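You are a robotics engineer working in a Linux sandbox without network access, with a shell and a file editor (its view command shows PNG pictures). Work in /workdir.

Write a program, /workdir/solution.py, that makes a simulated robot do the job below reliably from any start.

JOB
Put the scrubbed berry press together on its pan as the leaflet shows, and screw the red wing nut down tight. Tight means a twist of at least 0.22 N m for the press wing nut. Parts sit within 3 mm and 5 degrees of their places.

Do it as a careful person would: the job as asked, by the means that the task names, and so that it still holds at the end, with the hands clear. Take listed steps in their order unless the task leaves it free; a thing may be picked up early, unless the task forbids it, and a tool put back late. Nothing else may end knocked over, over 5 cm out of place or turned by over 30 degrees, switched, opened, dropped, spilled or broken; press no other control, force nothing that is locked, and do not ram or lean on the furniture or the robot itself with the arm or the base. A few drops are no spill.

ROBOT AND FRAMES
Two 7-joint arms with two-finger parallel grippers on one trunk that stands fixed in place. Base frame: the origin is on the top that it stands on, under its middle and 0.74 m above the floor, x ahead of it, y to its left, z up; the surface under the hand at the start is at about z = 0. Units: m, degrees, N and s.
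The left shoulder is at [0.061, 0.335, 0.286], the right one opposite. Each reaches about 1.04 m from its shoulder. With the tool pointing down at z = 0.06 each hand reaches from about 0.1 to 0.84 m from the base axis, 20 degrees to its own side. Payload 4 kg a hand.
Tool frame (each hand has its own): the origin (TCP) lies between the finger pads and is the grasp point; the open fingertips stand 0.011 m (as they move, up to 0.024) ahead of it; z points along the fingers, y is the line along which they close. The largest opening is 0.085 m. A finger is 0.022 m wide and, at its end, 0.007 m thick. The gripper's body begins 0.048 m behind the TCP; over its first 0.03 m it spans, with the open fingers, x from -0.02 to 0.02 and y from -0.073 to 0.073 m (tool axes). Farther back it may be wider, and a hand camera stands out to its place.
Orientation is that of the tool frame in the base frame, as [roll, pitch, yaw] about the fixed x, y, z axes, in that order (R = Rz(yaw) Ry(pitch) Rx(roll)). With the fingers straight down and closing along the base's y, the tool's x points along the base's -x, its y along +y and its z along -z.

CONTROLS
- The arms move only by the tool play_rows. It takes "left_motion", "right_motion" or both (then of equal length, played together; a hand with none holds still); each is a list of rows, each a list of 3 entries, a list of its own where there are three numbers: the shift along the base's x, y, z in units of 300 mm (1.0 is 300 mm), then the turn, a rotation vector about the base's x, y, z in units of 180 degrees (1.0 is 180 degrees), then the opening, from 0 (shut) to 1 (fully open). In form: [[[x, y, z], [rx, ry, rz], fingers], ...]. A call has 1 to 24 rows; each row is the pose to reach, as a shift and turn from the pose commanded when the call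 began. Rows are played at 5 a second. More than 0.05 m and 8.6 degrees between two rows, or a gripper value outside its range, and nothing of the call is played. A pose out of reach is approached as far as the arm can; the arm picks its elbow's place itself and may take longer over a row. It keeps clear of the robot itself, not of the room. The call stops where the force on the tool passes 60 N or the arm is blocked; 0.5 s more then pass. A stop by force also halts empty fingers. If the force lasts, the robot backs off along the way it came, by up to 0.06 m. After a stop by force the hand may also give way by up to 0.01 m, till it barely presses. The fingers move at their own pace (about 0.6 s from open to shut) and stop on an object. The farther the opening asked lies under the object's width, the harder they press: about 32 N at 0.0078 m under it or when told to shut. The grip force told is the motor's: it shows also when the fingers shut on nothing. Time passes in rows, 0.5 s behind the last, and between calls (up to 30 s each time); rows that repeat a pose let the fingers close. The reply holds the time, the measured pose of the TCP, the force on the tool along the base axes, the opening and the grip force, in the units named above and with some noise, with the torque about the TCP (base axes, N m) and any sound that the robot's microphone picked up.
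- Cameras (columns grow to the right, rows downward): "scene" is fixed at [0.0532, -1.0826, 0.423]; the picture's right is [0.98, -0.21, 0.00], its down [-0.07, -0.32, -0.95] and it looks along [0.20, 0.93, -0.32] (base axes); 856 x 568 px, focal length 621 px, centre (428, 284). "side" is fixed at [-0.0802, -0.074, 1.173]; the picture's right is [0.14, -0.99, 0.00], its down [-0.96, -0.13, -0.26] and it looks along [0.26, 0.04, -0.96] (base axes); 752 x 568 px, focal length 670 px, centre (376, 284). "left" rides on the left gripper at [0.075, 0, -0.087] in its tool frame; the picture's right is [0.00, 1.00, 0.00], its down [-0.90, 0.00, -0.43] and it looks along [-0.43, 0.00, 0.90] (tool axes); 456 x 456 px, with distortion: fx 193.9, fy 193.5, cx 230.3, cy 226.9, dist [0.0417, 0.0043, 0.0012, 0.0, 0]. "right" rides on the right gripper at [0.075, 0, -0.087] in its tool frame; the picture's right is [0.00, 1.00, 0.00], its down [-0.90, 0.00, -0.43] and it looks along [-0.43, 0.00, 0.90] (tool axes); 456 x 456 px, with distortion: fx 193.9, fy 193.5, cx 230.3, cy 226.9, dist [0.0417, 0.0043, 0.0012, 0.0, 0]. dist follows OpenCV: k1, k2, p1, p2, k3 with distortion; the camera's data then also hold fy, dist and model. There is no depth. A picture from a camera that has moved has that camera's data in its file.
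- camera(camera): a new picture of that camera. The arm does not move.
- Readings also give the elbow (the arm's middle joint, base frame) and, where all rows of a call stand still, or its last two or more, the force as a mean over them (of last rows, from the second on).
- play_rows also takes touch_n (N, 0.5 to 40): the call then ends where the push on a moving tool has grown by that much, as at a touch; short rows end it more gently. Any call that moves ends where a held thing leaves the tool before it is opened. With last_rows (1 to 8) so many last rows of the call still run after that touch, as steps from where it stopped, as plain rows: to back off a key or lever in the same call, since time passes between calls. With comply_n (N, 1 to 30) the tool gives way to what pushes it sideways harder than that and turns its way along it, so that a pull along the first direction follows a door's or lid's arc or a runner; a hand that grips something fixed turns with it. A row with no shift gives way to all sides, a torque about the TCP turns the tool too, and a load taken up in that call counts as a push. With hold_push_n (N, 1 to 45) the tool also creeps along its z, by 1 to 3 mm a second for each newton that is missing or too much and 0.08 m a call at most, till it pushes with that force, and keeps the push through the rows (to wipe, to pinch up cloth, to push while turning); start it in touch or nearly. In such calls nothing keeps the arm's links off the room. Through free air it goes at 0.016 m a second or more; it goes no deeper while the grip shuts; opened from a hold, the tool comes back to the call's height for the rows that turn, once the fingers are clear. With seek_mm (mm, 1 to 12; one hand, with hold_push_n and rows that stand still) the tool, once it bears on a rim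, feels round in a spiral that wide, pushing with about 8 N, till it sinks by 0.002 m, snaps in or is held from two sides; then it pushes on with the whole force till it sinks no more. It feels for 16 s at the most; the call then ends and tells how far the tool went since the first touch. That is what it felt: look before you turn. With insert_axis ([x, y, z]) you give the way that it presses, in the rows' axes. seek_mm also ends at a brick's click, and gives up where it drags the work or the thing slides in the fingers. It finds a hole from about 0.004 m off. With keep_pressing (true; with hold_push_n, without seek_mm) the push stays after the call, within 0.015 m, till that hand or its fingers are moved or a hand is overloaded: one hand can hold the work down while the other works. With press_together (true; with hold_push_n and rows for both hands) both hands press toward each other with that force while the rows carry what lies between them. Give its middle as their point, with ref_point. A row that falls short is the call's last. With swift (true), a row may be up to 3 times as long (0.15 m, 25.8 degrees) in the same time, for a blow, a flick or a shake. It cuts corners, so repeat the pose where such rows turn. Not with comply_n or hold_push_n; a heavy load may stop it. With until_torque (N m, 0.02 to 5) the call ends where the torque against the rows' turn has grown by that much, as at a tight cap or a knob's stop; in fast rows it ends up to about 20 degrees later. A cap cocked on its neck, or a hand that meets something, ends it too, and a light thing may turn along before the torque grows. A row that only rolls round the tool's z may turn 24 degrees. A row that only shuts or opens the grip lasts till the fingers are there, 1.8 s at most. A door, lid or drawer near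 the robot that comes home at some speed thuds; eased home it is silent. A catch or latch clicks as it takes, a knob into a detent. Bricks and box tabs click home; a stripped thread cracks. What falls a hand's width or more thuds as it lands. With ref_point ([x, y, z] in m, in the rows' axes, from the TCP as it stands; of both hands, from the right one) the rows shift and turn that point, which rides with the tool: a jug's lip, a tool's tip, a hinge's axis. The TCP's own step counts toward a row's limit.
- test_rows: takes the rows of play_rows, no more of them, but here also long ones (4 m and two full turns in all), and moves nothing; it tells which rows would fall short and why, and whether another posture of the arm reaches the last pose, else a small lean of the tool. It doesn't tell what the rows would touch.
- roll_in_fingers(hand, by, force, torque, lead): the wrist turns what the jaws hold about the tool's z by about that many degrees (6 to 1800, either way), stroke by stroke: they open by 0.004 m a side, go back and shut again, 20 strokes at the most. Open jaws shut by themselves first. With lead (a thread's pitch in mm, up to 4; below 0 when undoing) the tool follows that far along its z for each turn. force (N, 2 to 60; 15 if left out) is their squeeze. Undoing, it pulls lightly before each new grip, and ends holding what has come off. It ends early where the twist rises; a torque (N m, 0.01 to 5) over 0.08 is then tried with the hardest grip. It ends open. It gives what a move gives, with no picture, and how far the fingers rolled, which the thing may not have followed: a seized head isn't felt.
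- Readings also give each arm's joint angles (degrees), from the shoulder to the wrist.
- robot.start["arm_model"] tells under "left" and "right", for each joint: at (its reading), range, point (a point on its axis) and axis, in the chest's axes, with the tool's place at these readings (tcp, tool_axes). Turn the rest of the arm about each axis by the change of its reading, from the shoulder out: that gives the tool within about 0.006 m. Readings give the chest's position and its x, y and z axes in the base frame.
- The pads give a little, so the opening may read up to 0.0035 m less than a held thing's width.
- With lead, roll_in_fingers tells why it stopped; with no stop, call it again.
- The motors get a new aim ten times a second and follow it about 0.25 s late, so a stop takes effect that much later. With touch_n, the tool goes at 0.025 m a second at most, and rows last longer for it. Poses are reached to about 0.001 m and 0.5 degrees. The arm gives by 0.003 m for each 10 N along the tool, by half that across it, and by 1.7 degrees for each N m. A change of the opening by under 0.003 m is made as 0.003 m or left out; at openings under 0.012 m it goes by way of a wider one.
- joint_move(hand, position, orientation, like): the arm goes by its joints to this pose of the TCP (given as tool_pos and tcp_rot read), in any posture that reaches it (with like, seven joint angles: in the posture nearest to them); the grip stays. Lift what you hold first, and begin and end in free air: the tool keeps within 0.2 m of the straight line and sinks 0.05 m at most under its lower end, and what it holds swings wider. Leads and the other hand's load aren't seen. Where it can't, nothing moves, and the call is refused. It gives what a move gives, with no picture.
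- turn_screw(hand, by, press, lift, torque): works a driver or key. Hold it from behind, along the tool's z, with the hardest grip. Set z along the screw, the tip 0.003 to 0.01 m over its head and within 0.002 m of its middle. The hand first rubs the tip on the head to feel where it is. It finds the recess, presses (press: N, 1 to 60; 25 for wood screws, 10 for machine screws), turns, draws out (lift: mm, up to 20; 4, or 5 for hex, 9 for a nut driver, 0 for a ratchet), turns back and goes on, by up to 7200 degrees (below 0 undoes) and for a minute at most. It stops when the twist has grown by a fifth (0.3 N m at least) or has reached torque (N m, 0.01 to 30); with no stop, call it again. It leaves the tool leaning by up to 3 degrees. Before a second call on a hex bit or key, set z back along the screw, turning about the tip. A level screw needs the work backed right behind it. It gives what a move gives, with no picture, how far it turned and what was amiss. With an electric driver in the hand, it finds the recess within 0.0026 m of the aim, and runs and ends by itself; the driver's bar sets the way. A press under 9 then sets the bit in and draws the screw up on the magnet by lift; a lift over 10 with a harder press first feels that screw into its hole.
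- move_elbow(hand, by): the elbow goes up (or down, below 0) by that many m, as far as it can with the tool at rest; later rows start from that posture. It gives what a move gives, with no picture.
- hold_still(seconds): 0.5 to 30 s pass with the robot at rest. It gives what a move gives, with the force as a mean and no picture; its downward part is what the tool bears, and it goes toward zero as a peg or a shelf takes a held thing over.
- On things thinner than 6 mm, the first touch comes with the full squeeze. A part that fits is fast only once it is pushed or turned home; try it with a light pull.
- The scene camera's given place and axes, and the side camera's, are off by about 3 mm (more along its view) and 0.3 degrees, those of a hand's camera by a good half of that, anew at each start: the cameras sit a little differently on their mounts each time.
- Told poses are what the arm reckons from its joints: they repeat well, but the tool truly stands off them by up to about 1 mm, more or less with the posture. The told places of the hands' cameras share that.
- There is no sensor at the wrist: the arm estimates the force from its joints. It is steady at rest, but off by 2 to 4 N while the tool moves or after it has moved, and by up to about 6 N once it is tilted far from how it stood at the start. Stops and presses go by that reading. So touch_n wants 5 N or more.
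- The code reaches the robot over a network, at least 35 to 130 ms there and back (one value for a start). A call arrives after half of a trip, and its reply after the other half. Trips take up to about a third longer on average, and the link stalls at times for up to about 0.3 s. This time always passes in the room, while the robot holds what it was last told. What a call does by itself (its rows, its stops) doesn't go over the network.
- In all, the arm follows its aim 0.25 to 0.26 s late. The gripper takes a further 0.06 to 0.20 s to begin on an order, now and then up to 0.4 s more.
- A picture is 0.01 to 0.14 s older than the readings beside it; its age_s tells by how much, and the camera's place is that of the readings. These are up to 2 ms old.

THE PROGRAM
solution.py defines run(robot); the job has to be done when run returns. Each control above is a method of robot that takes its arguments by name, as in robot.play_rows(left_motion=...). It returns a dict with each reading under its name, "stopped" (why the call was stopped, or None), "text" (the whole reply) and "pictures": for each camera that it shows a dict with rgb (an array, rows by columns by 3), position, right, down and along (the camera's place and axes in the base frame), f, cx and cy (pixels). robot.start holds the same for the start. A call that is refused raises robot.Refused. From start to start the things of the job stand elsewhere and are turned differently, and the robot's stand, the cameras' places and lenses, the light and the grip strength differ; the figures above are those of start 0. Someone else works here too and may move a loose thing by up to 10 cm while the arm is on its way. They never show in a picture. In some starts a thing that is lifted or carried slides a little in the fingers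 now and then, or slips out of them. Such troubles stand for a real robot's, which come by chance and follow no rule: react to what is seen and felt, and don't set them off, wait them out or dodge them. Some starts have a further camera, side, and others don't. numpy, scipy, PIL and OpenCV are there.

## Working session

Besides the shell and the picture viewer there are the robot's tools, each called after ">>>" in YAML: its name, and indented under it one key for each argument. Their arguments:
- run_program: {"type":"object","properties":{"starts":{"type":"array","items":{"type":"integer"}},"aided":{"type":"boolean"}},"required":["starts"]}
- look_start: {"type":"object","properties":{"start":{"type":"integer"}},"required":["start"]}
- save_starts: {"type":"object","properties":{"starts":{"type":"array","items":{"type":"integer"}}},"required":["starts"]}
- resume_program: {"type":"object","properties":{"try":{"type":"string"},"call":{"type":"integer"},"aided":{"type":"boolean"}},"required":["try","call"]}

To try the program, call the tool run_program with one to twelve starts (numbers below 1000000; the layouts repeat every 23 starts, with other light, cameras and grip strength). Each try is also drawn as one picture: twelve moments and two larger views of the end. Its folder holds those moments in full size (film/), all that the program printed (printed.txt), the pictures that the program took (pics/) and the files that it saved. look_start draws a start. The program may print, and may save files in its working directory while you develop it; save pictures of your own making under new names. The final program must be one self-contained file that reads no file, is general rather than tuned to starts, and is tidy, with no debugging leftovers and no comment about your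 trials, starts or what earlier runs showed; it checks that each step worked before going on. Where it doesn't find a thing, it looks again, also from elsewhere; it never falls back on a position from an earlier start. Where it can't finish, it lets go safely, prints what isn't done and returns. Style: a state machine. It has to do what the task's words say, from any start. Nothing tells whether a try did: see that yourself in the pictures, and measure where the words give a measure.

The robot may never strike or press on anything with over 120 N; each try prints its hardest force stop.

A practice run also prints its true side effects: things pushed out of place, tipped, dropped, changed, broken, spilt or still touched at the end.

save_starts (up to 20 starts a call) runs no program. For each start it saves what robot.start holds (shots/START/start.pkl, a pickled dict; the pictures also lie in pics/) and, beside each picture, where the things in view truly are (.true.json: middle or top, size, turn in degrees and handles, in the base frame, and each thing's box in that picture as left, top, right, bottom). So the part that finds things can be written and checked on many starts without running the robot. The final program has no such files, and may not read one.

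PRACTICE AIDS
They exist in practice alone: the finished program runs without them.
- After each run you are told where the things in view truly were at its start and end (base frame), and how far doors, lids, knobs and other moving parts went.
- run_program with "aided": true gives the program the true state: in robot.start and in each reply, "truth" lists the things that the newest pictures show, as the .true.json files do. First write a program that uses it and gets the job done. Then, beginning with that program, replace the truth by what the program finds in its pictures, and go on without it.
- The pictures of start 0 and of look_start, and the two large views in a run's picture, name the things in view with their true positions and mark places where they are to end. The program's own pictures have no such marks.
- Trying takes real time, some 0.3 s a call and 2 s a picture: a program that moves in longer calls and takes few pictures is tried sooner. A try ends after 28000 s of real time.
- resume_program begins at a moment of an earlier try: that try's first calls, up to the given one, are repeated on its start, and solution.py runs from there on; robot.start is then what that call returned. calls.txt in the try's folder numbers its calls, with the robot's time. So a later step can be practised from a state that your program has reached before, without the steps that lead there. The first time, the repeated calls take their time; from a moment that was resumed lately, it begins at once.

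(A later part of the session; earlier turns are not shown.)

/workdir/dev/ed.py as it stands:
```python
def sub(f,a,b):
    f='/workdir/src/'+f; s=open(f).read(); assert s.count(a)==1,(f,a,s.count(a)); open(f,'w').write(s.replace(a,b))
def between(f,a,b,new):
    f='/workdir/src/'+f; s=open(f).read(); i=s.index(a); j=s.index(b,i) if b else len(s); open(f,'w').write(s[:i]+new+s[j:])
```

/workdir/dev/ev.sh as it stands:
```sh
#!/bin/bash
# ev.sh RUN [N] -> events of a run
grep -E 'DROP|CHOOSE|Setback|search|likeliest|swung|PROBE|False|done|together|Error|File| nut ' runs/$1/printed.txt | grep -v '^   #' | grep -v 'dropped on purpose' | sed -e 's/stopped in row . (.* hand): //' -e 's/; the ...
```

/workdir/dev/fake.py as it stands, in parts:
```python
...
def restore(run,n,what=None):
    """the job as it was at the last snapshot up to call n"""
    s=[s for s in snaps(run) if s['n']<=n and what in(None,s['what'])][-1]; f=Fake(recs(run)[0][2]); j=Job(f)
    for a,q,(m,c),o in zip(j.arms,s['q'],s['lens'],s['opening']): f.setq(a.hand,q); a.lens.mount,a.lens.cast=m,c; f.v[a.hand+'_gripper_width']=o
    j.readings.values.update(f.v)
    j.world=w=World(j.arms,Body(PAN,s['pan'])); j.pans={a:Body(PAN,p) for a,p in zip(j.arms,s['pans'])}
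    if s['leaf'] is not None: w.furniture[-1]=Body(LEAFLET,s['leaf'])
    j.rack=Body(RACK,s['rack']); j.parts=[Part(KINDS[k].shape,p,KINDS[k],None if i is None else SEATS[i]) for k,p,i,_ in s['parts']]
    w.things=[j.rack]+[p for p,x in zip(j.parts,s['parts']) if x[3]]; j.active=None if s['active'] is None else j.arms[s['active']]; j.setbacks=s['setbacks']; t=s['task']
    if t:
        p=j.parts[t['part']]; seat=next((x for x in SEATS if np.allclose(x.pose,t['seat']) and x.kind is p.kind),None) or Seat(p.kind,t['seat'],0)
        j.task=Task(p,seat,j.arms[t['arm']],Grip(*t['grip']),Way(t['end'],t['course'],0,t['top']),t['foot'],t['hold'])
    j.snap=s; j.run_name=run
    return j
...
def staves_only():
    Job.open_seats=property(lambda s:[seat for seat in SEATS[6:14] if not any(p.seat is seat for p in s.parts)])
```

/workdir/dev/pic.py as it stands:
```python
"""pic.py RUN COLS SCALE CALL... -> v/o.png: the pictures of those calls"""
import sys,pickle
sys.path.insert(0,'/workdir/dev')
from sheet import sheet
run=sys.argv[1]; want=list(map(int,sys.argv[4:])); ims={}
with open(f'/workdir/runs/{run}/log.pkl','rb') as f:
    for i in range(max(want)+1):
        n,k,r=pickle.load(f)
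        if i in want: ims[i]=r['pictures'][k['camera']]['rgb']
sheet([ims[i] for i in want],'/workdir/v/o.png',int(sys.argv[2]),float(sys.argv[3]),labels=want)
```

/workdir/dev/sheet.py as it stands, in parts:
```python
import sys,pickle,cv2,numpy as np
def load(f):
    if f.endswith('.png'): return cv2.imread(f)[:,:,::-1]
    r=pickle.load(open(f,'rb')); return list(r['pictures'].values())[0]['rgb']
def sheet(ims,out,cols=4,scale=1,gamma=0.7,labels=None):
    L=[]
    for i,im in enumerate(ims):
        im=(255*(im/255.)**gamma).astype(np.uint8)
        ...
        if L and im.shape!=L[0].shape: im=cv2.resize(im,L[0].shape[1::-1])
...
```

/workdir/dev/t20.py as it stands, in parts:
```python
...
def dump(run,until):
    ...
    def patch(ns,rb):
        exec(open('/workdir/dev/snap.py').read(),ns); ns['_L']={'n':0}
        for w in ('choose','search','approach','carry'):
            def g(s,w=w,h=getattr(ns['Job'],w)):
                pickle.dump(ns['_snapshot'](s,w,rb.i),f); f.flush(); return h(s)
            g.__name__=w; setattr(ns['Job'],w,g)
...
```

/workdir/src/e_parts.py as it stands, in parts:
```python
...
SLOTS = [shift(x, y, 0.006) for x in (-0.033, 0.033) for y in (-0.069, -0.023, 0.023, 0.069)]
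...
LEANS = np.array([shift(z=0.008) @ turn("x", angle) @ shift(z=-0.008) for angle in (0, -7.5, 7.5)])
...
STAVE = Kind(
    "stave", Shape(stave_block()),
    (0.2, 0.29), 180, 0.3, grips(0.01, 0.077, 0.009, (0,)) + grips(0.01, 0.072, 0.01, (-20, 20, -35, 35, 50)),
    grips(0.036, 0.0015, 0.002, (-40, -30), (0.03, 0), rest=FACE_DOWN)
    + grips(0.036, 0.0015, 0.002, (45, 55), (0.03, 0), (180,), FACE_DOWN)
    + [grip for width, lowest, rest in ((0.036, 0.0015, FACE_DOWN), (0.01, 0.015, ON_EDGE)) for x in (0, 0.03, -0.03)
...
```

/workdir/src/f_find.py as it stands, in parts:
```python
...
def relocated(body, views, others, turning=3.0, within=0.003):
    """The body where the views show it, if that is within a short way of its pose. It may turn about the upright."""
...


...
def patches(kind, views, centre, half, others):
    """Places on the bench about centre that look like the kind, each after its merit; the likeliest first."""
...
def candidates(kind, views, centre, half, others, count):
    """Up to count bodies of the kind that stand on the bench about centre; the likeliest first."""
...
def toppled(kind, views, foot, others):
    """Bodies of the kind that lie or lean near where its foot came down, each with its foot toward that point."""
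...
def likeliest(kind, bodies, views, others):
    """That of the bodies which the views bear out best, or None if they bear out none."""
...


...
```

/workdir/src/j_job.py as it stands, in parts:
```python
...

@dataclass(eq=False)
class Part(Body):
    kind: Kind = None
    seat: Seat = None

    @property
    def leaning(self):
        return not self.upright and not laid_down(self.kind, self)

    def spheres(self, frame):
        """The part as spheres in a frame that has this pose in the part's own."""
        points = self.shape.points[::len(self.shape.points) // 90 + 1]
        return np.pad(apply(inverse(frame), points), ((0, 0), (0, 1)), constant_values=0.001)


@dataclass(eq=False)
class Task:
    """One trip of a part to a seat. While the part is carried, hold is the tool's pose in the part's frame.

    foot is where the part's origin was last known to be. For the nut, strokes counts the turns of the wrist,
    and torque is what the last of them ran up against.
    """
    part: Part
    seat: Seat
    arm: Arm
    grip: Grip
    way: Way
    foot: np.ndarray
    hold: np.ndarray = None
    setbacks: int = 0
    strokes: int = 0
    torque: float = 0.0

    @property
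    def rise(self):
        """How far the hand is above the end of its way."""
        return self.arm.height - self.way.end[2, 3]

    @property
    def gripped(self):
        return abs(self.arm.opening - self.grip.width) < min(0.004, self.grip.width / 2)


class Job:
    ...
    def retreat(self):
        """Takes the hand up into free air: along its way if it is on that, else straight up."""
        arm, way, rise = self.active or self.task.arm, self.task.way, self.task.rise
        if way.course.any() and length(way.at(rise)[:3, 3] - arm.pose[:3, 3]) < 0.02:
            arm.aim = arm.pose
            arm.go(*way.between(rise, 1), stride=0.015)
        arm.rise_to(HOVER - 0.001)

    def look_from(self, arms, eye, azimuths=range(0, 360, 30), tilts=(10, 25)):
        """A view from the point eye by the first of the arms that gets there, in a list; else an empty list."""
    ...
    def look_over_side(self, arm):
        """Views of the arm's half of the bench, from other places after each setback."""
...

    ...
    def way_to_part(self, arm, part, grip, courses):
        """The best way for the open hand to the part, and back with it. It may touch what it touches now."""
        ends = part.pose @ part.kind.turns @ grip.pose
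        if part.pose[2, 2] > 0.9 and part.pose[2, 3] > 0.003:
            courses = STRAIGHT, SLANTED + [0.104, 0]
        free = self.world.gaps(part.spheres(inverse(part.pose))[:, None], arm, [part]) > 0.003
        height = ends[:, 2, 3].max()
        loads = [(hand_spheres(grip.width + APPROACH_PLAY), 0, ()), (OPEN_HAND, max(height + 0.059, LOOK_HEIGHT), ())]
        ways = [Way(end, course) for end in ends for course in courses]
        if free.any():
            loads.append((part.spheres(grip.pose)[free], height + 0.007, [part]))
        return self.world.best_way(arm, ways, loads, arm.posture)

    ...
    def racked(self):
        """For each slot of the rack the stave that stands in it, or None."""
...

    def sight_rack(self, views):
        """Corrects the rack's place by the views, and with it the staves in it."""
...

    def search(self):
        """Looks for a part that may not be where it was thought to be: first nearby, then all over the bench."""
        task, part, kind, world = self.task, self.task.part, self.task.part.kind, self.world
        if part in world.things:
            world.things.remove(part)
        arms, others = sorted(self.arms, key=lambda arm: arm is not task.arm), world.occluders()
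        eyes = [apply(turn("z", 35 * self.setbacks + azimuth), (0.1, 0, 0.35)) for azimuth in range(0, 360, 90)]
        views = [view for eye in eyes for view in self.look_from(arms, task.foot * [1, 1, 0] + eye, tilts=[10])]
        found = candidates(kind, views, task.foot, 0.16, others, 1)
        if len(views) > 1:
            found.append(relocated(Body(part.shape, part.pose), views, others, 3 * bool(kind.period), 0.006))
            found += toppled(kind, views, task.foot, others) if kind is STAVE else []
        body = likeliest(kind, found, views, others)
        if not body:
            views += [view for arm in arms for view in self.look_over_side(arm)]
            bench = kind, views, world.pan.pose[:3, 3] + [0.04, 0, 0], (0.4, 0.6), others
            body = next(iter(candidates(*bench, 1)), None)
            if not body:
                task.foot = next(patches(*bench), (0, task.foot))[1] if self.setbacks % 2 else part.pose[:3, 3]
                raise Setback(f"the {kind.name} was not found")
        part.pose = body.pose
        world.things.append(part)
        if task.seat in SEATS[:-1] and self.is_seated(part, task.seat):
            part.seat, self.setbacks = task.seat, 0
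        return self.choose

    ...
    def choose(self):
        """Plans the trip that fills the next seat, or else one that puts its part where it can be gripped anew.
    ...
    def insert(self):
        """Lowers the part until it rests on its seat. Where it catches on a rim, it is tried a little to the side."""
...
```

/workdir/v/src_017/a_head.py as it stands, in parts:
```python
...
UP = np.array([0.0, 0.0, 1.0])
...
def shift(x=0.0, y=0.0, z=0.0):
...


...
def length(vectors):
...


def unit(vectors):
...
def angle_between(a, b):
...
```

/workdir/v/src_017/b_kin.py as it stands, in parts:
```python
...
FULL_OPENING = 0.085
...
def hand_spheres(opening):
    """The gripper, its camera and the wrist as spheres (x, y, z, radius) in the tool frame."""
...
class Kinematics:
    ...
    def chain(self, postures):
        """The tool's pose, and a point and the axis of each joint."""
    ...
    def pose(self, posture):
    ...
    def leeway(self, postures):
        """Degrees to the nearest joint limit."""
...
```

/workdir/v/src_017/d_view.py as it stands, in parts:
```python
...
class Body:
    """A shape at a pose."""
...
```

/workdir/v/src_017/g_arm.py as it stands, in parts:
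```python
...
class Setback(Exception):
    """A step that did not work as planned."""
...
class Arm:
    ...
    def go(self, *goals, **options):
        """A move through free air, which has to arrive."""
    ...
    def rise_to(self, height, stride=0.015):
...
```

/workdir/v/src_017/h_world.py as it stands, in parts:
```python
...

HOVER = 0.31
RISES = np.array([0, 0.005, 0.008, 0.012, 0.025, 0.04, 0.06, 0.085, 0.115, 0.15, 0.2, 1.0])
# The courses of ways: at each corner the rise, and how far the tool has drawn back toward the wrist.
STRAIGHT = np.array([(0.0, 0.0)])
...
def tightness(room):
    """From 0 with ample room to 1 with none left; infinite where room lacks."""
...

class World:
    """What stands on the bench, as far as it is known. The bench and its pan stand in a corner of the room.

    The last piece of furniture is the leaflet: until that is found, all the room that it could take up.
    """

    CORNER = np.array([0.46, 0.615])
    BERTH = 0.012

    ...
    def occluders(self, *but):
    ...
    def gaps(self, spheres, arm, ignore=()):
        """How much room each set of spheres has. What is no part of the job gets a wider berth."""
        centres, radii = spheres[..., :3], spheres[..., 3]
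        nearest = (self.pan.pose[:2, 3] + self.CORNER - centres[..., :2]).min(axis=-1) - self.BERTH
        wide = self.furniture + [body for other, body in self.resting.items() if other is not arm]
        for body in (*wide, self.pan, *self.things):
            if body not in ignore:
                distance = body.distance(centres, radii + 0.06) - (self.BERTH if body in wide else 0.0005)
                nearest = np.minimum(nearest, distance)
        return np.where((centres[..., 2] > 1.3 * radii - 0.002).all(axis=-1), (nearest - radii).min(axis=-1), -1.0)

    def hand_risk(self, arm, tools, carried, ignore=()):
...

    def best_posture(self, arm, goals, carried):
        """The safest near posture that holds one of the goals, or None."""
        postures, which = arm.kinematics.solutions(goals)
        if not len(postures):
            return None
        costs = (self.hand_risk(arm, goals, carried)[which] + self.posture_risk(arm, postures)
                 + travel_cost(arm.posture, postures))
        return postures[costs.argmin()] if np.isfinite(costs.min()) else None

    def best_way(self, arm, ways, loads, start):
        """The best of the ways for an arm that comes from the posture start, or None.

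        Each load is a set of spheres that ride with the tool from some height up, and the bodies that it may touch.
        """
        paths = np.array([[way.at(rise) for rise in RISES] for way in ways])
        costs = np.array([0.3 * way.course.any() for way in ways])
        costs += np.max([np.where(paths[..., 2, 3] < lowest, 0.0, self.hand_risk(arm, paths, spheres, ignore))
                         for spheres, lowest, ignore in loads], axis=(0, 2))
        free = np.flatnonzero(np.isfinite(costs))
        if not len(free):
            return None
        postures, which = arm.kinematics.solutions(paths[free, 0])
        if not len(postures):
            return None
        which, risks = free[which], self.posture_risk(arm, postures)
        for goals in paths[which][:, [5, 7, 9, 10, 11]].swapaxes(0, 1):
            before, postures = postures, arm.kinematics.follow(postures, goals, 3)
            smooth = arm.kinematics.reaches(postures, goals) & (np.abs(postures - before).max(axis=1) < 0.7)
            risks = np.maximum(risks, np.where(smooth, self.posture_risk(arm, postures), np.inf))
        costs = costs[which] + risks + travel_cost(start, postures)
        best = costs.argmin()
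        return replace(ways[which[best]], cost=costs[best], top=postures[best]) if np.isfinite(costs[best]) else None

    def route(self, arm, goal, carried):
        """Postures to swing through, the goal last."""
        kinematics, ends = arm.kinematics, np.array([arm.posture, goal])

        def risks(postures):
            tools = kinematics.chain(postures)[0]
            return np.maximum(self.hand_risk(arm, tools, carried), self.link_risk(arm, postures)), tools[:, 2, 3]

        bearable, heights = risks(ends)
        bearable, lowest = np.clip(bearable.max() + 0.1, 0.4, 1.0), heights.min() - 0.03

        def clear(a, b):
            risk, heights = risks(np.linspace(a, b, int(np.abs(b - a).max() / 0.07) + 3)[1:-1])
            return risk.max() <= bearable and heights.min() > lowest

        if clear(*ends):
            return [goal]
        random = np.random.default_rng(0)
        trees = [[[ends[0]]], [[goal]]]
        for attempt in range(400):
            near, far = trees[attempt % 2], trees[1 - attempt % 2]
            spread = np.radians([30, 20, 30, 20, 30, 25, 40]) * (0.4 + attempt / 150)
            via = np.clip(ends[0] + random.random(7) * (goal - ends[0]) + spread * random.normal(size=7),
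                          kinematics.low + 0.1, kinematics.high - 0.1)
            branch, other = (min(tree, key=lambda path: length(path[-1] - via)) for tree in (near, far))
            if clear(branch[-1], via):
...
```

```bash
cd /workdir; cat > /tmp/e2.py <<'EOF'
import sys; sys.path.insert(0,'/workdir/dev')
from ed import *
between('h_world.py','@dataclass(eq=False)\nclass Way:','class World:','''@dataclass(eq=False)
class Way:
    """A path between a tool pose and the free air above it, where the arm has the posture top.

    A skew way begins along the faces of the pads, however they lean.
    """
    end: np.ndarray
    course: np.ndarray = field(default_factory=lambda: STRAIGHT)
    skew: bool = False
    cost: float = 0.0
    top: np.ndarray = None

    def at(self, rise):
        rise, closing = min(rise, HOVER - self.end[2, 3]), self.end[:3, 1]
        back = unit(np.cross(closing, UP))
        back *= -np.sign(back @ (self.end[:3, 2] + 0.1 * self.end[:3, 0]))
        aside = -self.skew * closing[2] * closing * [1, 1, 0] / max(1 - closing[2] ** 2, 0.1)
        return shift(*(rise * UP + np.interp(rise, *self.course.T) * back + min(rise, 0.04) * aside)) @ self.end

    def between(self, start, stop):
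        """The poses to go through from one rise to another."""
        corners = [rise for rise in {*self.course[:2, 0], 0.04} if min(start, stop) < rise < max(start, stop)]
        return [self.at(rise) for rise in sorted(corners, reverse=stop < start) + [stop]]


''')
between('h_world.py','        return np.where((centres[..., 2] > 1.3','    def best_posture(','''        over_bench = (centres[..., 2] - 1.3 * radii).min(axis=-1) + 0.002
        return np.minimum((nearest - radii).min(axis=-1), np.where(over_bench > 0, np.inf, over_bench))

    def hand_room(self, arm, tools, carried, ignore=()):
        """The room about what rides with the tool, 1 being a fair amount."""
        spheres = np.broadcast_to(carried, tools.shape[:-2] + carried.shape).copy()
        spheres[..., :3] = carried[:, :3] @ np.swapaxes(tools[..., :3, :3], -1, -2) + tools[..., None, :3, 3]
        return self.gaps(spheres, arm, ignore) / 0.008

    def link_room(self, arm, postures):
        """The room about the arm's links, 1 being a fair amount."""
        hand, links = arm.kinematics.spheres(postures, hand_spheres(FULL_OPENING)[::3])
        own = length(hand[:, :, None, :3] - links[:, None, :4, :3]) - hand[:, :, None, 3] - links[:, None, :4, 3]
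        return np.minimum(self.gaps(links, arm, [arm.base]), own.min(axis=(1, 2))) / 0.025

    def posture_risk(self, arm, postures):
        straight_wrist = np.exp(-np.abs(postures[:, 5]) / 0.25)
        return (tightness(self.link_room(arm, postures)) + tightness((arm.kinematics.leeway(postures) - 3) / 10)
                + straight_wrist)

''')
sub('h_world.py','(self.hand_risk(arm, goals, carried)[which] + self','(tightness(self.hand_room(arm, goals, carried))[which] + self')
between('h_world.py','        paths = np.array([[way.at','        free = np.flatnonzero','''        ways = [way for way in ways if angle_between(way.end[:3, 2], -UP) < STEEPEST_TILT]
        if not ways:
            return None
        paths = np.array([[way.at(rise) for rise in RISES] for way in ways])
        rooms = [np.where(paths[..., 2, 3] < lowest, np.inf, self.hand_room(arm, paths, spheres, ignore))
                 for spheres, lowest, ignore in loads]
        costs = tightness(np.min(rooms, axis=(0, 2))) + [0.3 * way.course.any() for way in ways]
''')
sub('h_world.py','HOVER = 0.31\n','HOVER = 0.31\nSTEEPEST_TILT = 77\n')
between('h_world.py','    def route(self','        if clear(*ends):','''    def route(self, arm, goal, carried):
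        """Postures to swing through, the goal last. Near its ends the route may be as tight as they are."""
        kinematics, ends = arm.kinematics, np.array([arm.posture, goal])

        def rooms(postures):
            tools = kinematics.chain(postures)[0]
            return np.minimum(self.hand_room(arm, tools, carried), self.link_room(arm, postures)), tools[:, 2, 3]

        end_rooms, end_heights = rooms(ends)
        usual = np.clip(end_rooms.min() - 0.1, 0.2, 0.9)

        def clear(a, b):
            postures = np.linspace(a, b, int(np.abs(b - a).max() / 0.07) + 3)[1:-1]
            room, heights = rooms(postures)
            near_ends = (end_rooms - 0.3 + np.abs(postures[:, None] - ends).max(axis=2)).min(axis=1)
            return (room > np.minimum(usual, near_ends)).all() and heights.min() > end_heights.min() - 0.03

''')
sub('j_job.py','ways = [Way(end, course) for end in ends for course in courses]','ways = [Way(end, course, skew=True) for end in ends for course in courses]')
sub('j_job.py','if way.course.any() and length(way.at(rise)[:3, 3] - arm.pose[:3, 3]) < 0.02:','if way.skew and length(way.at(rise)[:3, 3] - arm.pose[:3, 3]) < 0.02:')
between('j_job.py','        found = candidates(kind, views, task.foot, 0.16, others, 1)','        part.pose = body.pose\n        world.things.append(part)','''        found = candidates(kind, views, task.foot, 0.16, others, 1)
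        if len(views) > 1:
            found.append(relocated(Body(part.shape, part.pose), views, others, 3 * bool(kind.period), 0.006))
        if len(views) > 1 and kind is STAVE:
            if length(self.rack.middle - task.foot) < 0.2:
                self.sight_rack(views)
            found += [Body(part.shape, slot @ lean) for stave, slot in zip(self.racked(), self.rack.pose @ SLOTS)
                      for lean in LEANS if not stave]
            found += toppled(kind, views, task.foot, others)
        body = likeliest(kind, found, views, others)
        if not body:
            task.foot = self.other_place(arms, views)
            raise Setback(f"the {kind.name} was not found")
''')
sub('j_job.py','    def search(self):','''    def other_place(self, arms, views):
        """Where to look for the lost part next: in turns where the whole bench looks most like it, and where it was."""
        task = self.task
        task.searched.append(task.foot)
        if len(task.searched) % 3 == 0:
            return task.searched[0]
        views = views + [view for arm in arms for view in self.look_over_side(arm)]
        bench = task.part.kind, views, self.world.pan.pose[:3, 3] + [0.04, 0, 0], (0.4, 0.6), self.world.occluders()
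        places = [body.middle for body in candidates(*bench, 1)] + [cell for _, cell in itertools.islice(patches(*bench), 6)]
        return next((place for place in places if length(place - task.searched).min() > 0.03), task.part.pose[:3, 3])

    def search(self):''')
sub('j_job.py','''    hold: np.ndarray = None
''','''    hold: np.ndarray = None
    searched: list = field(default_factory=list)
''')
sub('j_job.py','''    foot is where the part's origin was last known to be. For the nut, strokes counts the turns of the wrist,
    and torque is what the last of them ran up against.''','''    foot is where the part's origin is thought to be, and searched lists where it was looked for in vain.
    For the nut, strokes counts the turns of the wrist, and torque is what the last of them ran up against.''')
EOF
python3 /tmp/e2.py; sed -i "s/Way(t\['end'\],t\['course'\],0,t\['top'\])/Way(t['end'],t['course'],t['hold'] is None,0,t['top'])/" dev/fake.py; cat /tmp/a.txt /tmp/b.txt; grep -n "hand_risk\|link_risk" -r src dev/*.py | head; for r in 4 11 16 10; do echo == $r; dev/ev.sh 017_start$r 30; done
```

```text
017_start3:158
017_start15:235
== 4
@39 found wing nut [[0.53, -0.222]]
@39 CHOOSE stave 6 right grip 2 course 0.0 tilt 0 to tilt 0 cost 0.7 [354.5, 321.4]
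@66 CHOOSE stave 7 right grip 2 course 0.0 tilt 0 to tilt 0 cost 0.6 [393.6, 297.1]
@92 CHOOSE stave 8 right grip 1 course 0.0 tilt 0 to tilt 0 cost 0.8 [315.8, 346.2]
@119 CHOOSE stave 9 right grip 2 course 0.0 tilt 0 to tilt 0 cost 0.6 [433.4, 273.2]
@129 DROP 0.06 [1.9, -0.8, -0.0, 1.9, 2.9, -0.7] racked 5
@148 likeliest [(0.86, 442, 105), (0.07, 446, 0)]
@148 search stave [485.1, 241.0, 17.2] tilt 105 err [0.1, -0.0, 0.2] tilt 105
@148 CHOOSE stave ASIDE left grip 11 course 0.0 tilt 105 to tilt 90 cost 1.1 [445.3, 263.8]
@164 swung [-0.3, 0.0, -1.1, 0.0, 0.8, -0.0] sup 0.87 tilt 91.0 err [-0.9, -0.1, -0.2] tilt 90
@168 swung [-0.3, -0.0, 1.0, -0.0, -0.5, 0.0] sup 0.84 tilt 89.4 err [-0.9, -0.7, -1.8] tilt 89
@178 CHOOSE stave 9 left grip 1 course 0.0 tilt 0 to tilt 0 cost 0.6 [351.0, 402.2]
@188 DROP 0.03 [0.9, 0.3, -0.0, -1.3, -0.9, -1.1] racked 4
@199 likeliest [(0.89, 447, 90), (0.78, 490, 90), (0.67, 446, 90), (0.0, 506, 0)]
@199 search stave [290.0, 398.1, 5.0] tilt 90 err [0.0, 0.1, 0.0] tilt 90
@199 CHOOSE stave 9 left grip 1 course 0.0 tilt 0 to tilt 0 cost 0.6 [389.6, 377.1]
@209 DROP 0.04 [-0.9, 2.7, -0.0, 0.9, 0.0, -0.3] racked 3
@220 likeliest [(0.77, 488, 108), (0.76, 493, 108), (0.75, 514, 108), (0.69, 516, 110), (0.56, 585, 108)]
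@220 search stave [425.0, 420.3, 31.9] tilt 108 err [-1.0, 0.3, -0.1] tilt 108
@220 CHOOSE stave ASIDE left grip 26 course 0.0 tilt 108 to tilt 0 cost 0.8 [384.7, 399.9]
      2 Setback in carry: no way to the seat of the stave
@233 swung [-0.3, -0.0, -0.5, 0.0, -0.0, -0.0] sup 0.8 tilt 89.9 err [0.4, -0.7, -0.9] tilt 91
@237 swung [-0.0, 0.0, -0.4, 0.0, -0.2, -0.0] sup 0.82 tilt 90.2 err [0.5, -0.5, -0.1] tilt 91
@245 CHOOSE stave 9 left grip 1 course 0.0 tilt 0 to tilt 0 cost 0.6 [467.6, 328.4]
@270 CHOOSE stave 10 left grip 0 course 0.0 tilt 0 to tilt 0 cost 0.6 [428.5, 352.6]
@297 CHOOSE stave 11 left grip 3 course 0.0 tilt 90 to tilt 0 cost 1.2 [489.9, 419.1]
@317 swung [-0.3, 0.0, 0.5, 0.0, -0.2, 0.0] sup 0.61 tilt 0.4 err [0.5, -0.4, -0.3] tilt 0
@321 swung [-0.1, -0.0, 0.3, 0.0, 0.1, 0.0] sup 0.55 tilt 0.4 err [-0.6, -0.2, -0.2] tilt 0
@332 CHOOSE stave ASIDE left grip 7 course 0.0 tilt 90 to tilt 0 cost 1.4 [490.9, 612.4]
@352 swung [-0.5, -0.0, 1.3, 0.0, 0.4, -0.0] sup 0.77 tilt 0.4 err [-0.8, 0.1, -0.3] tilt 0
== 11
@42 found wing nut [[0.494, -0.35]]
@42 CHOOSE stave 6 right grip 1 course 0.0 tilt 0 to tilt 0 cost 0.8 [157.1, 31.5]
@53 DROP 0.1 [-0.4, -1.2, 0.0, -3.3, 0.1, 0.2] racked 8
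@65 likeliest [(0.29, 326, 0), (0.24, 390, 152), (0.17, 316, 150), (0.15, 367, 149), (0.15, 353, 159)]
@89 search stave [-7.0, 60.7, 47.5] tilt 0
@89 CHOOSE stave 6 left grip 0 course 0.0 tilt 0 to tilt 0 cost 0.8 [289.4, 66.9]
@114 CHOOSE stave 7 left grip 1 course 0.0 tilt 0 to tilt 0 cost 0.6 [272.5, 130.9]
@124 DROP 0.1 [-1.0, 5.9, -0.0, 0.7, 1.1, -0.6] racked 6
@135 likeliest [(0.87, 370, 90), (0.49, 545, 101), (0.49, 532, 87), (0.17, 403, 0)]
@135 search stave [267.2, 71.9, 25.7] tilt 90 err [1.2, -1.1, -1.3] tilt 90
@135 CHOOSE stave 7 left grip 1 course 0.0 tilt 0 to tilt 0 cost 0.6 [138.9, 95.3]
@160 CHOOSE stave 8 left grip 1 course 0.0 tilt 0 to tilt 0 cost 0.7 [200.4, 42.6]
@186 CHOOSE stave 9 left grip 1 course 0.0 tilt 0 to tilt 0 cost 0.7 [183.5, 106.7]
@196 DROP 0.06 [-0.1, 5.8, 0.0, -1.1, -1.8, -0.5] racked 3
@208 likeliest [(0.76, 407, 91), (0.76, 407, 90), (0.75, 410, 90), (0.69, 488, 90), (0.61, 462, 80)]
@208 search stave [167.4, 47.4, 26.1] tilt 90 err [0.4, -0.6, -0.9] tilt 90
@208 CHOOSE stave ASIDE left grip 10 course 0.0 tilt 90 to tilt 90 cost 1.4 [176.5, 94.1]
@221 swung [-1.1, -0.0, -0.0, -0.0, 0.3, 0.0] sup 0.79 tilt 89.7 err [1.2, 0.5, -0.6] tilt 90
@224 swung [0.2, 0.0, -0.2, 0.0, -0.7, -0.0] sup 0.85 tilt 90.6 err [1.6, -0.1, -1.8] tilt 90
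@233 CHOOSE stave 9 left grip 1 course 0.0 tilt 0 to tilt 0 cost 0.7 [245.0, 54.7]
@259 CHOOSE stave ASIDE left grip 13 course 0.0 tilt 90 to tilt 0 cost 1.7 [252.5, 117.1]
@278 swung [-0.4, 0.0, 0.3, -0.0, 0.3, -0.0] sup 0.83 tilt 0.4 err [-0.7, -0.2, -0.2] tilt 0
@281 swung [-0.4, -0.0, -0.2, 0.0, -0.0, -0.0] sup 0.82 tilt 0.1 err [-0.7, -0.0, -0.3] tilt 1
@290 CHOOSE stave 10 left grip 1 course 0.0 tilt 0 to tilt 0 cost 0.7 [226.4, 118.1]
@318 CHOOSE stave 11 left grip 0 course 0.0 tilt 0 to tilt 0 cost 0.8 [241.4, 54.8]
@344 CHOOSE stave ASIDE left grip 14 course 0.0 tilt 90 to tilt 0 cost 0.6 [451.8, 69.9]
@361 swung [-0.8, 0.0, 0.8, 0.0, 0.0, -0.0] sup 0.78 tilt 0.1 err [-0.2, -0.9, 0.0] tilt 0
@365 swung [-0.5, -0.0, 0.2, -0.0, -0.3, -0.0] sup 0.85 tilt 0.4 err [-0.7, -0.8, -0.7] tilt 0
@371 swung [-0.0, 0.0, -0.3, -0.0, -0.5, -0.0] sup 0.86 tilt 0.8 err [-1.0, 0.2, -1.2] tilt 0
@371 PROBE 0.1001
== 16
@36 found wing nut [[0.456, -0.479]]
@36 CHOOSE stave 6 right grip 0 course 0.0 tilt 0 to tilt 0 cost 0.7 [183.5, 164.5]
@64 CHOOSE stave 7 right grip 0 course 0.0 tilt 0 to tilt 0 cost 0.6 [230.3, 164.4]
@90 CHOOSE stave 8 right grip 0 course 0.0 tilt 0 to tilt 0 cost 0.6 [276.3, 164.2]
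@115 CHOOSE stave 9 right grip 0 course 0.0 tilt 0 to tilt 0 cost 0.6 [230.5, 230.3]
@144 CHOOSE stave 10 right grip 0 course 0.0 tilt 0 to tilt 0 cost 0.6 [322.4, 163.6]
@154 DROP 0.06 [-2.2, -1.8, -0.0, -3.8, 2.7, -0.1] racked 4
@165 likeliest [(0.88, 485, 90), (0.74, 533, 89), (0.06, 485, 0)]
@165 search stave [405.0, 122.8, 5.0] tilt 90 err [-0.0, -1.2, 0.0] tilt 90
@165 CHOOSE stave 10 right grip 0 course 0.0 tilt 0 to tilt 0 cost 0.6 [276.4, 229.9]
@175 DROP 0.1 [0.2, -2.4, 0.0, -3.0, 2.0, -0.2] racked 3
@186 likeliest [(0.76, 525, 92), (0.62, 496, 91), (0.61, 500, 90), (0.55, 531, 105), (0.53, 560, 121)]
@186 search stave [277.1, 284.6, 38.6] tilt 92 err [0.1, -0.4, -0.4] tilt 92
@186 CHOOSE stave ASIDE left grip 25 course 0.0 tilt 92 to tilt 0 cost 2.0 [276.9, 237.1]
@208 swung [-0.1, -0.0, 1.1, -0.0, -0.2, -0.0] sup 0.69 tilt 0.3 err [0.6, 1.9, -0.6] tilt 0
@211 swung [0.4, -0.0, -0.4, 0.0, -0.1, 0.0] sup 0.73 tilt 0.3 err [-0.1, 0.9, -0.7] tilt 0
@220 CHOOSE stave 10 left grip 3 course 0.0 tilt 0 to tilt 0 cost 0.6 [320.8, 230.4]
@248 CHOOSE stave 11 right grip 0 course 0.0 tilt 0 to tilt 0 cost 0.8 [183.0, 228.7]
@261 DROP 0.03 [0.9, 0.9, 0.0, 1.2, 3.8, -1.8] racked 2
@270 likeliest [(0.71, 450, 115), (0.62, 369, 127), (0.6, 449, 127), (0.56, 451, 114), (0.55, 447, 112)]
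@270 search stave [195.2, 273.4, 35.0] tilt 115 err [0.2, -0.6, 0.0] tilt 114
@270 CHOOSE stave ASIDE right grip 32 course 0.0 tilt 115 to tilt 90 cost 0.6 [195.7, 230.3]
@285 swung [0.1, 0.0, 0.1, -0.0, 0.5, -0.0] sup 0.77 tilt 89.7 err [-0.1, -0.5, -0.4] tilt 88
@287 swung [-0.0, 0.0, 0.0, 0.0, 0.0, 0.0] sup 0.79 tilt 89.9 err [0.4, 0.2, -0.5] tilt 88
@295 CHOOSE stave 11 right grip 0 course 0.0 tilt 0 to tilt 0 cost 0.7 [184.4, 162.9]
@322 CHOOSE stave ASIDE left grip 10 course 0.0 tilt 90 to tilt 90 cost 0.9 [395.7, 169.4]
@339 swung [-0.3, -0.0, 0.9, -0.0, 0.1, 0.0] sup 0.81 tilt 89.9 err [0.3, -0.4, -0.7] tilt 90
@342 swung [-0.3, 0.0, 0.2, -0.0, -0.8, -0.0] sup 0.83 tilt 90.7 err [1.5, -0.6, -1.9] tilt 90
@352 CHOOSE stave ASIDE left grip 14 course 0.0 tilt 90 to tilt 0 cost 0.6 [527.9, 379.9]
@374 swung [-0.7, 0.0, 1.0, -0.0, 0.6, -0.0] sup 0.87 tilt 0.7 err [0.3, 0.0, -0.5] tilt 0
== 10
@37 found wing nut [[0.47, -0.138]]
@37 CHOOSE stave 6 right grip 0 course 0.0 tilt 0 to tilt 0 cost 0.7 [173.1, 149.2]
@47 DROP 0.06 [-0.8, -2.6, -0.0, 2.3, 2.8, -0.8] racked 8
@58 likeliest [(0.71, 479, 32), (0.71, 478, 32), (0.59, 472, 33), (0.54, 455, 38), (0.47, 528, 32)]
@58 search stave [198.1, 173.5, 64.1] tilt 32 err [0.1, 0.5, 0.1] tilt 32
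@58 CHOOSE stave 6 left grip 0 course 0.0 tilt 32 to tilt 0 cost 1.3 [172.8, 173.0]
@68 sight stave False [-0.04, 40.0] [0.0, 0.0] err [0.7, -6.1, 2.0] tilt 30
Setback in approach: the stave is not where it was
@80 likeliest [(0.73, 489, 39), (0.73, 488, 39), (0.67, 510, 38), (0.64, 490, 37), (0.58, 526, 32)]
@80 search stave [193.4, 167.9, 60.9] tilt 39 err [0.4, -0.1, -0.1] tilt 39
@80 CHOOSE stave 6 left grip 0 course 0.0 tilt 0 to tilt 0 cost 0.9 [310.0, 145.4]
@106 CHOOSE stave 7 left grip 1 course 0.0 tilt 0 to tilt 0 cost 0.7 [264.5, 147.6]
@132 CHOOSE stave 8 left grip 0 course 0.0 tilt 39 to tilt 0 cost 1.6 [163.6, 170.8]
Setback in approach: the hand met something on its way to the stave
@152 likeliest [(0.81, 378, 90), (0.81, 377, 90), (0.66, 457, 89), (0.64, 455, 90), (0.2, 482, 40)]
@152 search stave [165.0, 166.1, 25.8] tilt 90 err [-0.0, 0.1, -1.2] tilt 90
@152 CHOOSE stave ASIDE right grip 19 course 0.0 tilt 90 to tilt 90 cost 0.9 [117.9, 172.3]
@169 swung [-0.1, 0.0, -1.2, 0.0, 0.7, 0.0] sup 0.87 tilt 90.6 err [-0.2, -0.2, -1.2] tilt 90
@172 swung [0.2, -0.0, -0.3, -0.0, 0.1, -0.0] sup 0.82 tilt 90.0 err [-0.7, -0.3, -0.6] tilt 89
@182 CHOOSE stave 8 right grip 0 course 0.0 tilt 0 to tilt 0 cost 0.6 [220.2, 214.5]
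@207 CHOOSE stave 9 right grip 0 course 0.0 tilt 0 to tilt 0 cost 0.6 [218.0, 147.7]
@217 DROP 0.1 [1.2, -0.7, -0.0, 0.6, 2.6, -0.8] racked 4
@228 likeliest [(0.82, 460, 114), (0.82, 459, 113), (0.72, 415, 107), (0.66, 423, 102), (0.66, 421, 102)]
@228 search stave [212.6, 256.5, 21.6] tilt 113 err [-0.4, 1.5, -1.4] tilt 113
@228 CHOOSE stave ASIDE right grip 16 course 0.0 tilt 113 to tilt 90 cost 0.9 [210.8, 213.0]
@242 swung [-0.1, -0.0, 0.3, 0.0, 0.1, -0.0] sup 0.8 tilt 89.9 err [-0.0, 0.5, -2.9] tilt 90
@246 swung [-0.9, 0.0, 1.0, 0.0, 0.3, -0.0] sup 0.81 tilt 89.5 err [0.8, 0.2, -4.3] tilt 90
@255 CHOOSE stave 9 right grip 0 course 0.0 tilt 0 to tilt 0 cost 0.5 [265.7, 212.7]
@284 CHOOSE stave 10 right grip 0 course 0.0 tilt 0 to tilt 0 cost 0.7 [311.8, 211.7]
@295 DROP 0.1 [-0.8, 2.0, 0.0, -0.4, 0.6, 0.2] racked 2
```

```bash
cd /workdir; cat > /tmp/e3.py <<'EOF'
import sys; sys.path.insert(0,'/workdir/dev')
from ed import *
between('j_job.py','    def retreat(self):','    def look_from(','''    def retreat(self):
        """Takes the hand up into free air: along its way if it is on that, else straight up."""
        arm, way, rise = self.active or self.task.arm, self.task.way, self.task.rise
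        offset = arm.pose[:3, 3] - way.at(rise)[:3, 3]
        if length(offset) < 0.02:
            arm.aim = arm.pose
            arm.go(*[shift(*(offset + pose[:3, 3] - arm.pose[:3, 3])) @ arm.pose for pose in way.between(rise, 1)],
                   stride=0.015)
        arm.rise_to(HOVER - 0.001)

''')
EOF
python3 /tmp/e3.py; python3 dev/pic.py 017_start4 3 1.2 191 193 195 197 199; cp v/o.png v/o1.png;  grep -n "camera" runs/017_start11/printed.txt | sed -n 18,34p | cut -c1-60 | tr '\n' ' '; grep -n "camera" runs/017_start9/printed.txt | sed -n 18,40p | cut -c1-30 | tr '\n' ' '
```

```text
58:   #48 camera {'camera': 'right'}  61:   #50 camera {'camera': 'right'}  72:   #58 camera {'camera': 'right'}  75:   #61 camera {'camera': 'right'}  77:   #63 camera {'camera': 'right'}  79:   #65 camera {'camera': 'right'}  84:   #68 camera {'camera': 'right'}  87:   #71 camera {'camera': 'right'}  90:   #74 camera {'camera': 'right'}  92:   #76 camera {'camera': 'right'}  97:   #81 camera {'camera': 'left'}  99:   #83 camera {'camera': 'left'}  102:   #86 camera {'camera': 'left'}  105:   #89 camera {'camera': 'left'}  112:   #93 camera {'camera': 'left'}  115:   #95 camera {'camera': 'left'}  118:   #97 camera {'camera': 'left'}  55:   #44 camera {'camera': 'r 66:   #52 camera {'camera': 'r 68:   #54 camera {'camera': 'r 70:   #56 camera {'camera': 'r 72:   #58 camera {'camera': 'r 76:   #60 camera {'camera': 'r 78:   #62 camera {'camera': 'r 80:   #64 camera {'camera': 'r 82:   #66 camera {'camera': 'r 87:   #71 camera {'camera': 'l 89:   #73 camera {'camera': 'l 91:   #75 camera {'camera': 'l 93:   #77 camera {'camera': 'l 100:   #82 camera {'camera': ' 102:   #84 camera {'camera': ' 104:   #86 camera {'camera': ' 107:   #89 camera {'camera': ' 114:   #92 camera {'camera':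 ' 117:   #94 camera {'camera': ' 120:   #96 camera {'camera': ' 127:   #102 camera {'camera':  132:   #105 camera {'camera':  145:   #115 camera {'camera':  Traceback (most recent call last):
  File "/workdir/dev/pic.py", line 9, in <module>
    if i in want: ims[i]=r['pictures'][k['camera']]['rgb']
                                       ~^^^^^^^^^^
KeyError: 'camera'
```

```bash
cd /workdir; cat > dev/pic.py <<'EOF'
"""pic.py RUN COLS SCALE CALL|A-B... [RUN CALL...] -> v/o.png: the pictures of those calls"""
import sys,pickle
sys.path.insert(0,'/workdir/dev')
from sheet import sheet
jobs=[[sys.argv[1],[]]]
for a in sys.argv[4:]:
    if '_' in a: jobs.append([a,[]])
    else: b=list(map(int,a.split('-'))); jobs[-1][1]+=range(b[0],b[-1]+1)
ims=[];lab=[]
for run,want in jobs:
  with open(f'/workdir/runs/{run}/log.pkl','rb') as f:
    for i in range(max(want)+1):
        n,k,r=pickle.load(f)
        if i in want and n=='camera': ims.append(r['pictures'][k['camera']]['rgb']); lab.append(i)
sheet(ims,'/workdir/v/o.png',int(sys.argv[2]),float(sys.argv[3]),labels=lab)
EOF
python3 dev/pic.py 017_start4 4 1 190-199 017_start11 58-65 017_start9 52-58
```

```text
(no output)
```

View /workdir/v/o.png

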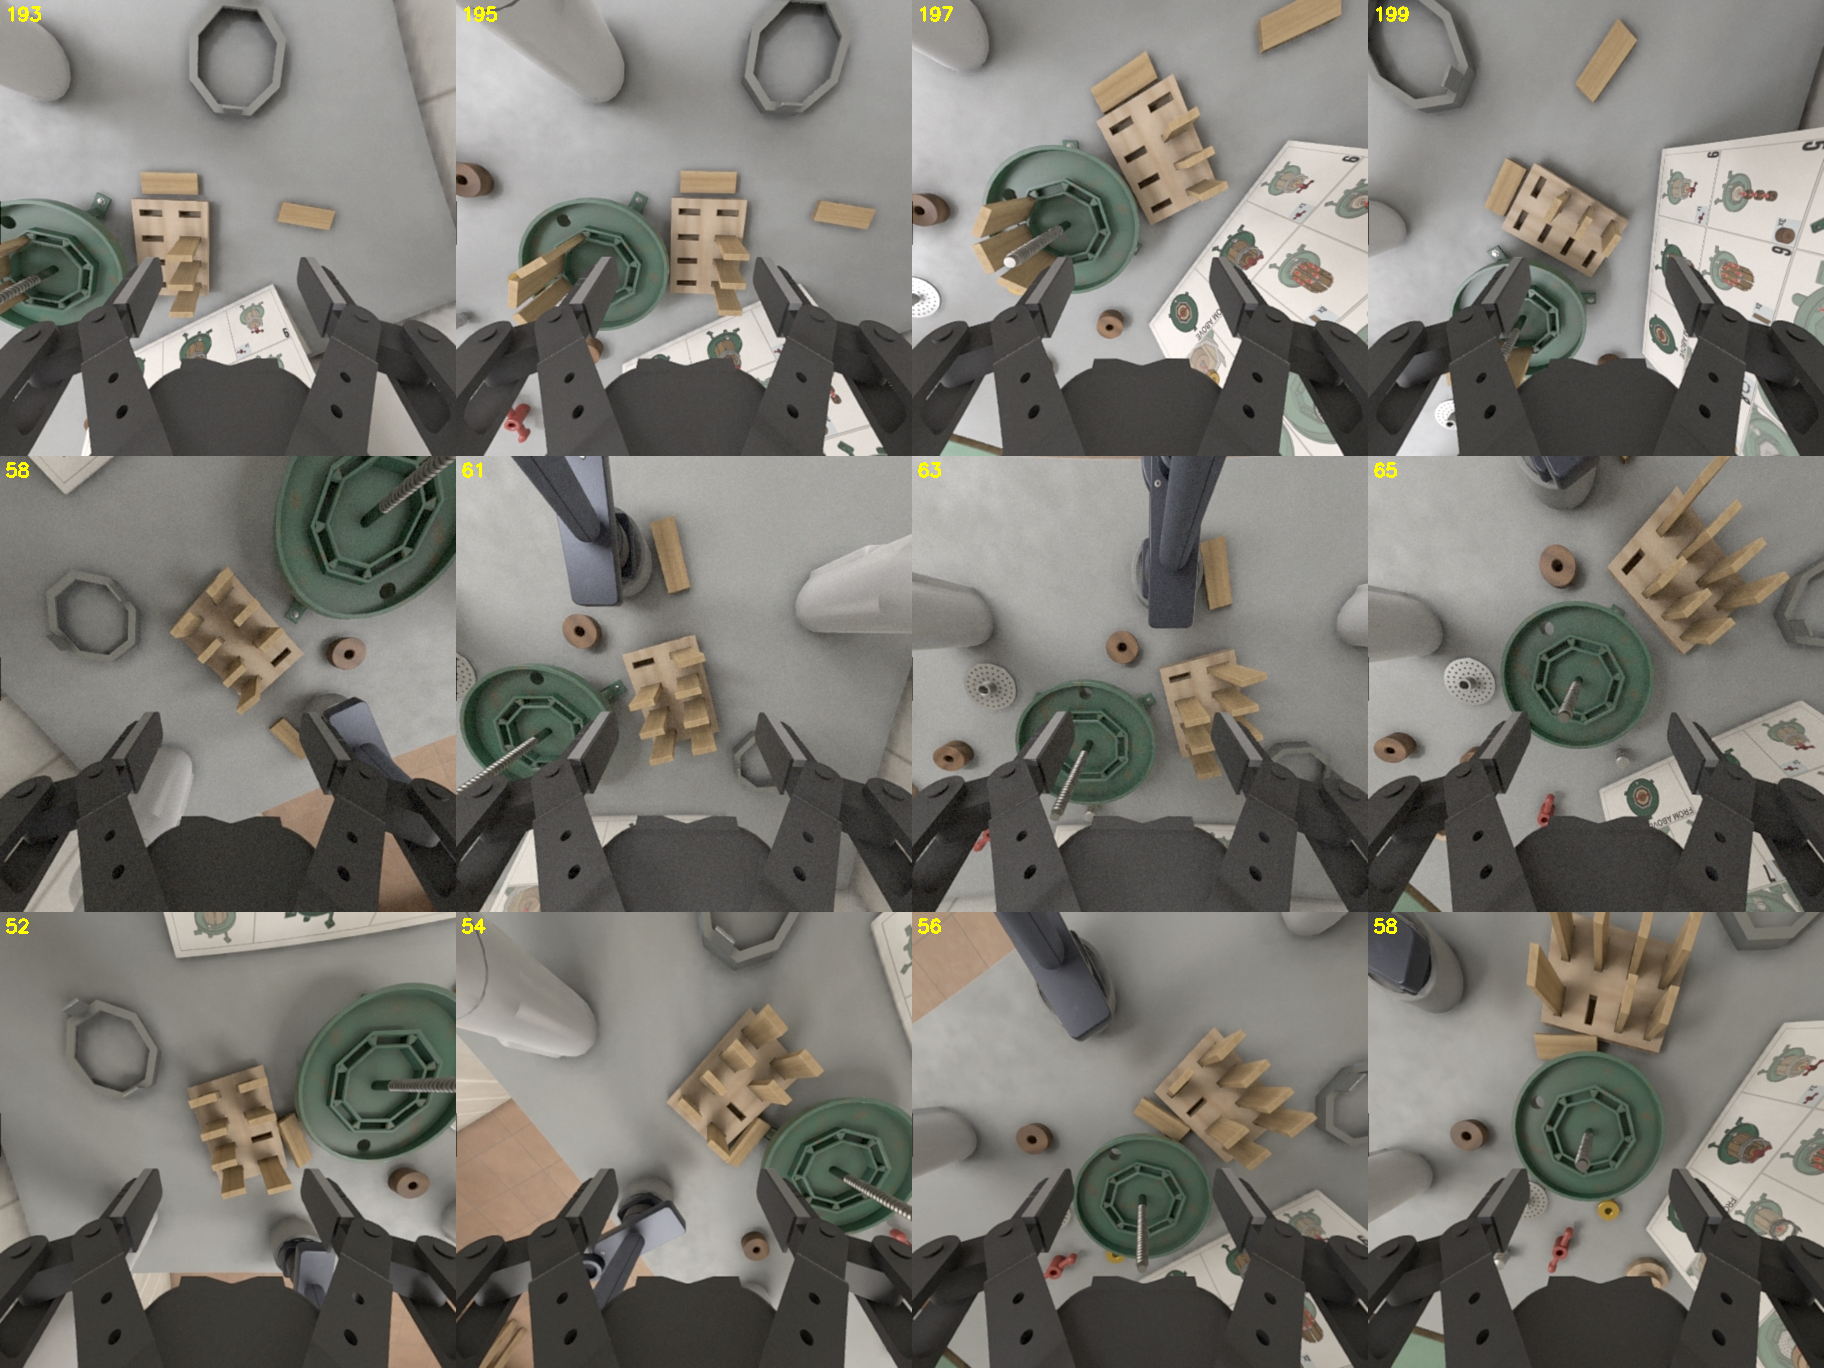

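```bash
cd /workdir; cat /tmp/a.txt /tmp/b.txt; cat > dev/t22.py <<'EOF'
from fake import *
import io,contextlib
staves_only()
j=restore('017_start15',216,'approach'); t0=time.time()
j.choose(); t=j.task; print(t.arm.hand,(STAVE.grips+STAVE.spare_grips).index(t.grip),t.way.cost,t.way.course[0],t.way.end,t.way.at(0.04)[:3,3]-t.way.end[:3,3],time.time()-t0)
EOF
python3 dev/t22.py; cd dev; timeout 500 python3 plan_all.py 3 11
```

```text
017_start3:158
017_start15:235
left 9 0.9322334887041196 [0. 0.] [[ 0.955  -0.1573 -0.2514  0.3529]
 [-0.1517 -0.9875  0.0415  0.2451]
 [-0.2548 -0.0015 -0.967   0.1186]
 [ 0.      0.      0.      1.    ]] [-0.     -0.0001  0.04  ] 2.6858179569244385
3 str:0.8r0 dra:1.2r3[ASIDE](9s) dra:1.0r0 pre:0.8r0 spa:0.6r0 spa:0.6r0 spa:0.8r1 sta:0.7r0 sta:0.6r1 sta:0.6r1 sta:0.7r0 sta:0.6r1 sta:0.6r1 sta:0.6r1 sta:0.6r1 hoo:1.0l2 col:0.6l0  58
11 str:0.8l0 dra:1.3r0 pre:0.7r0 spa:0.6r0 spa:0.7r0 spa:1.1l1 sta:0.7l0 sta:0.6l1 sta:0.7l1 sta:0.7l1 sta:0.8l0 sta:0.6l1 sta:0.7l1 sta:0.7l1 hoo:1.2l0 col:1.4l0  46
```

```bash
cd /workdir; cat > /tmp/e4.py <<'EOF'
import sys; sys.path.insert(0,'/workdir/dev')
from ed import *
sub('j_job.py','''            loads.append((part.spheres(grip.pose)[free], height + 0.007, [part]))''','''            loads.append((part.spheres(grip.pose)[free] - [0, 0, 0, 0.007 * part.leaning], height + 0.007, [part]))''')
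sub('j_job.py','''        """The best way for the open hand to the part, and back with it. It may touch what it touches now."""''','''        """The best way for the open hand to the part, and back with it.

        The part may touch what it touches now, and slide along what it leans on.
        """''')
EOF
python3 /tmp/e4.py; python3 dev/t22.py; cat /tmp/a.txt /tmp/b.txt
```

```text
left 3 1.4051342433961147 [0. 0.] [[ 0.0672 -0.9265  0.3702  0.3328]
 [-0.8394  0.1481  0.523   0.2397]
 [-0.5394 -0.3459 -0.7677  0.1155]
 [ 0.      0.      0.      1.    ]] [-0.0146  0.0023  0.04  ] 0.4848170280456543
017_start3:158
017_start15:235
017_start16:999
```

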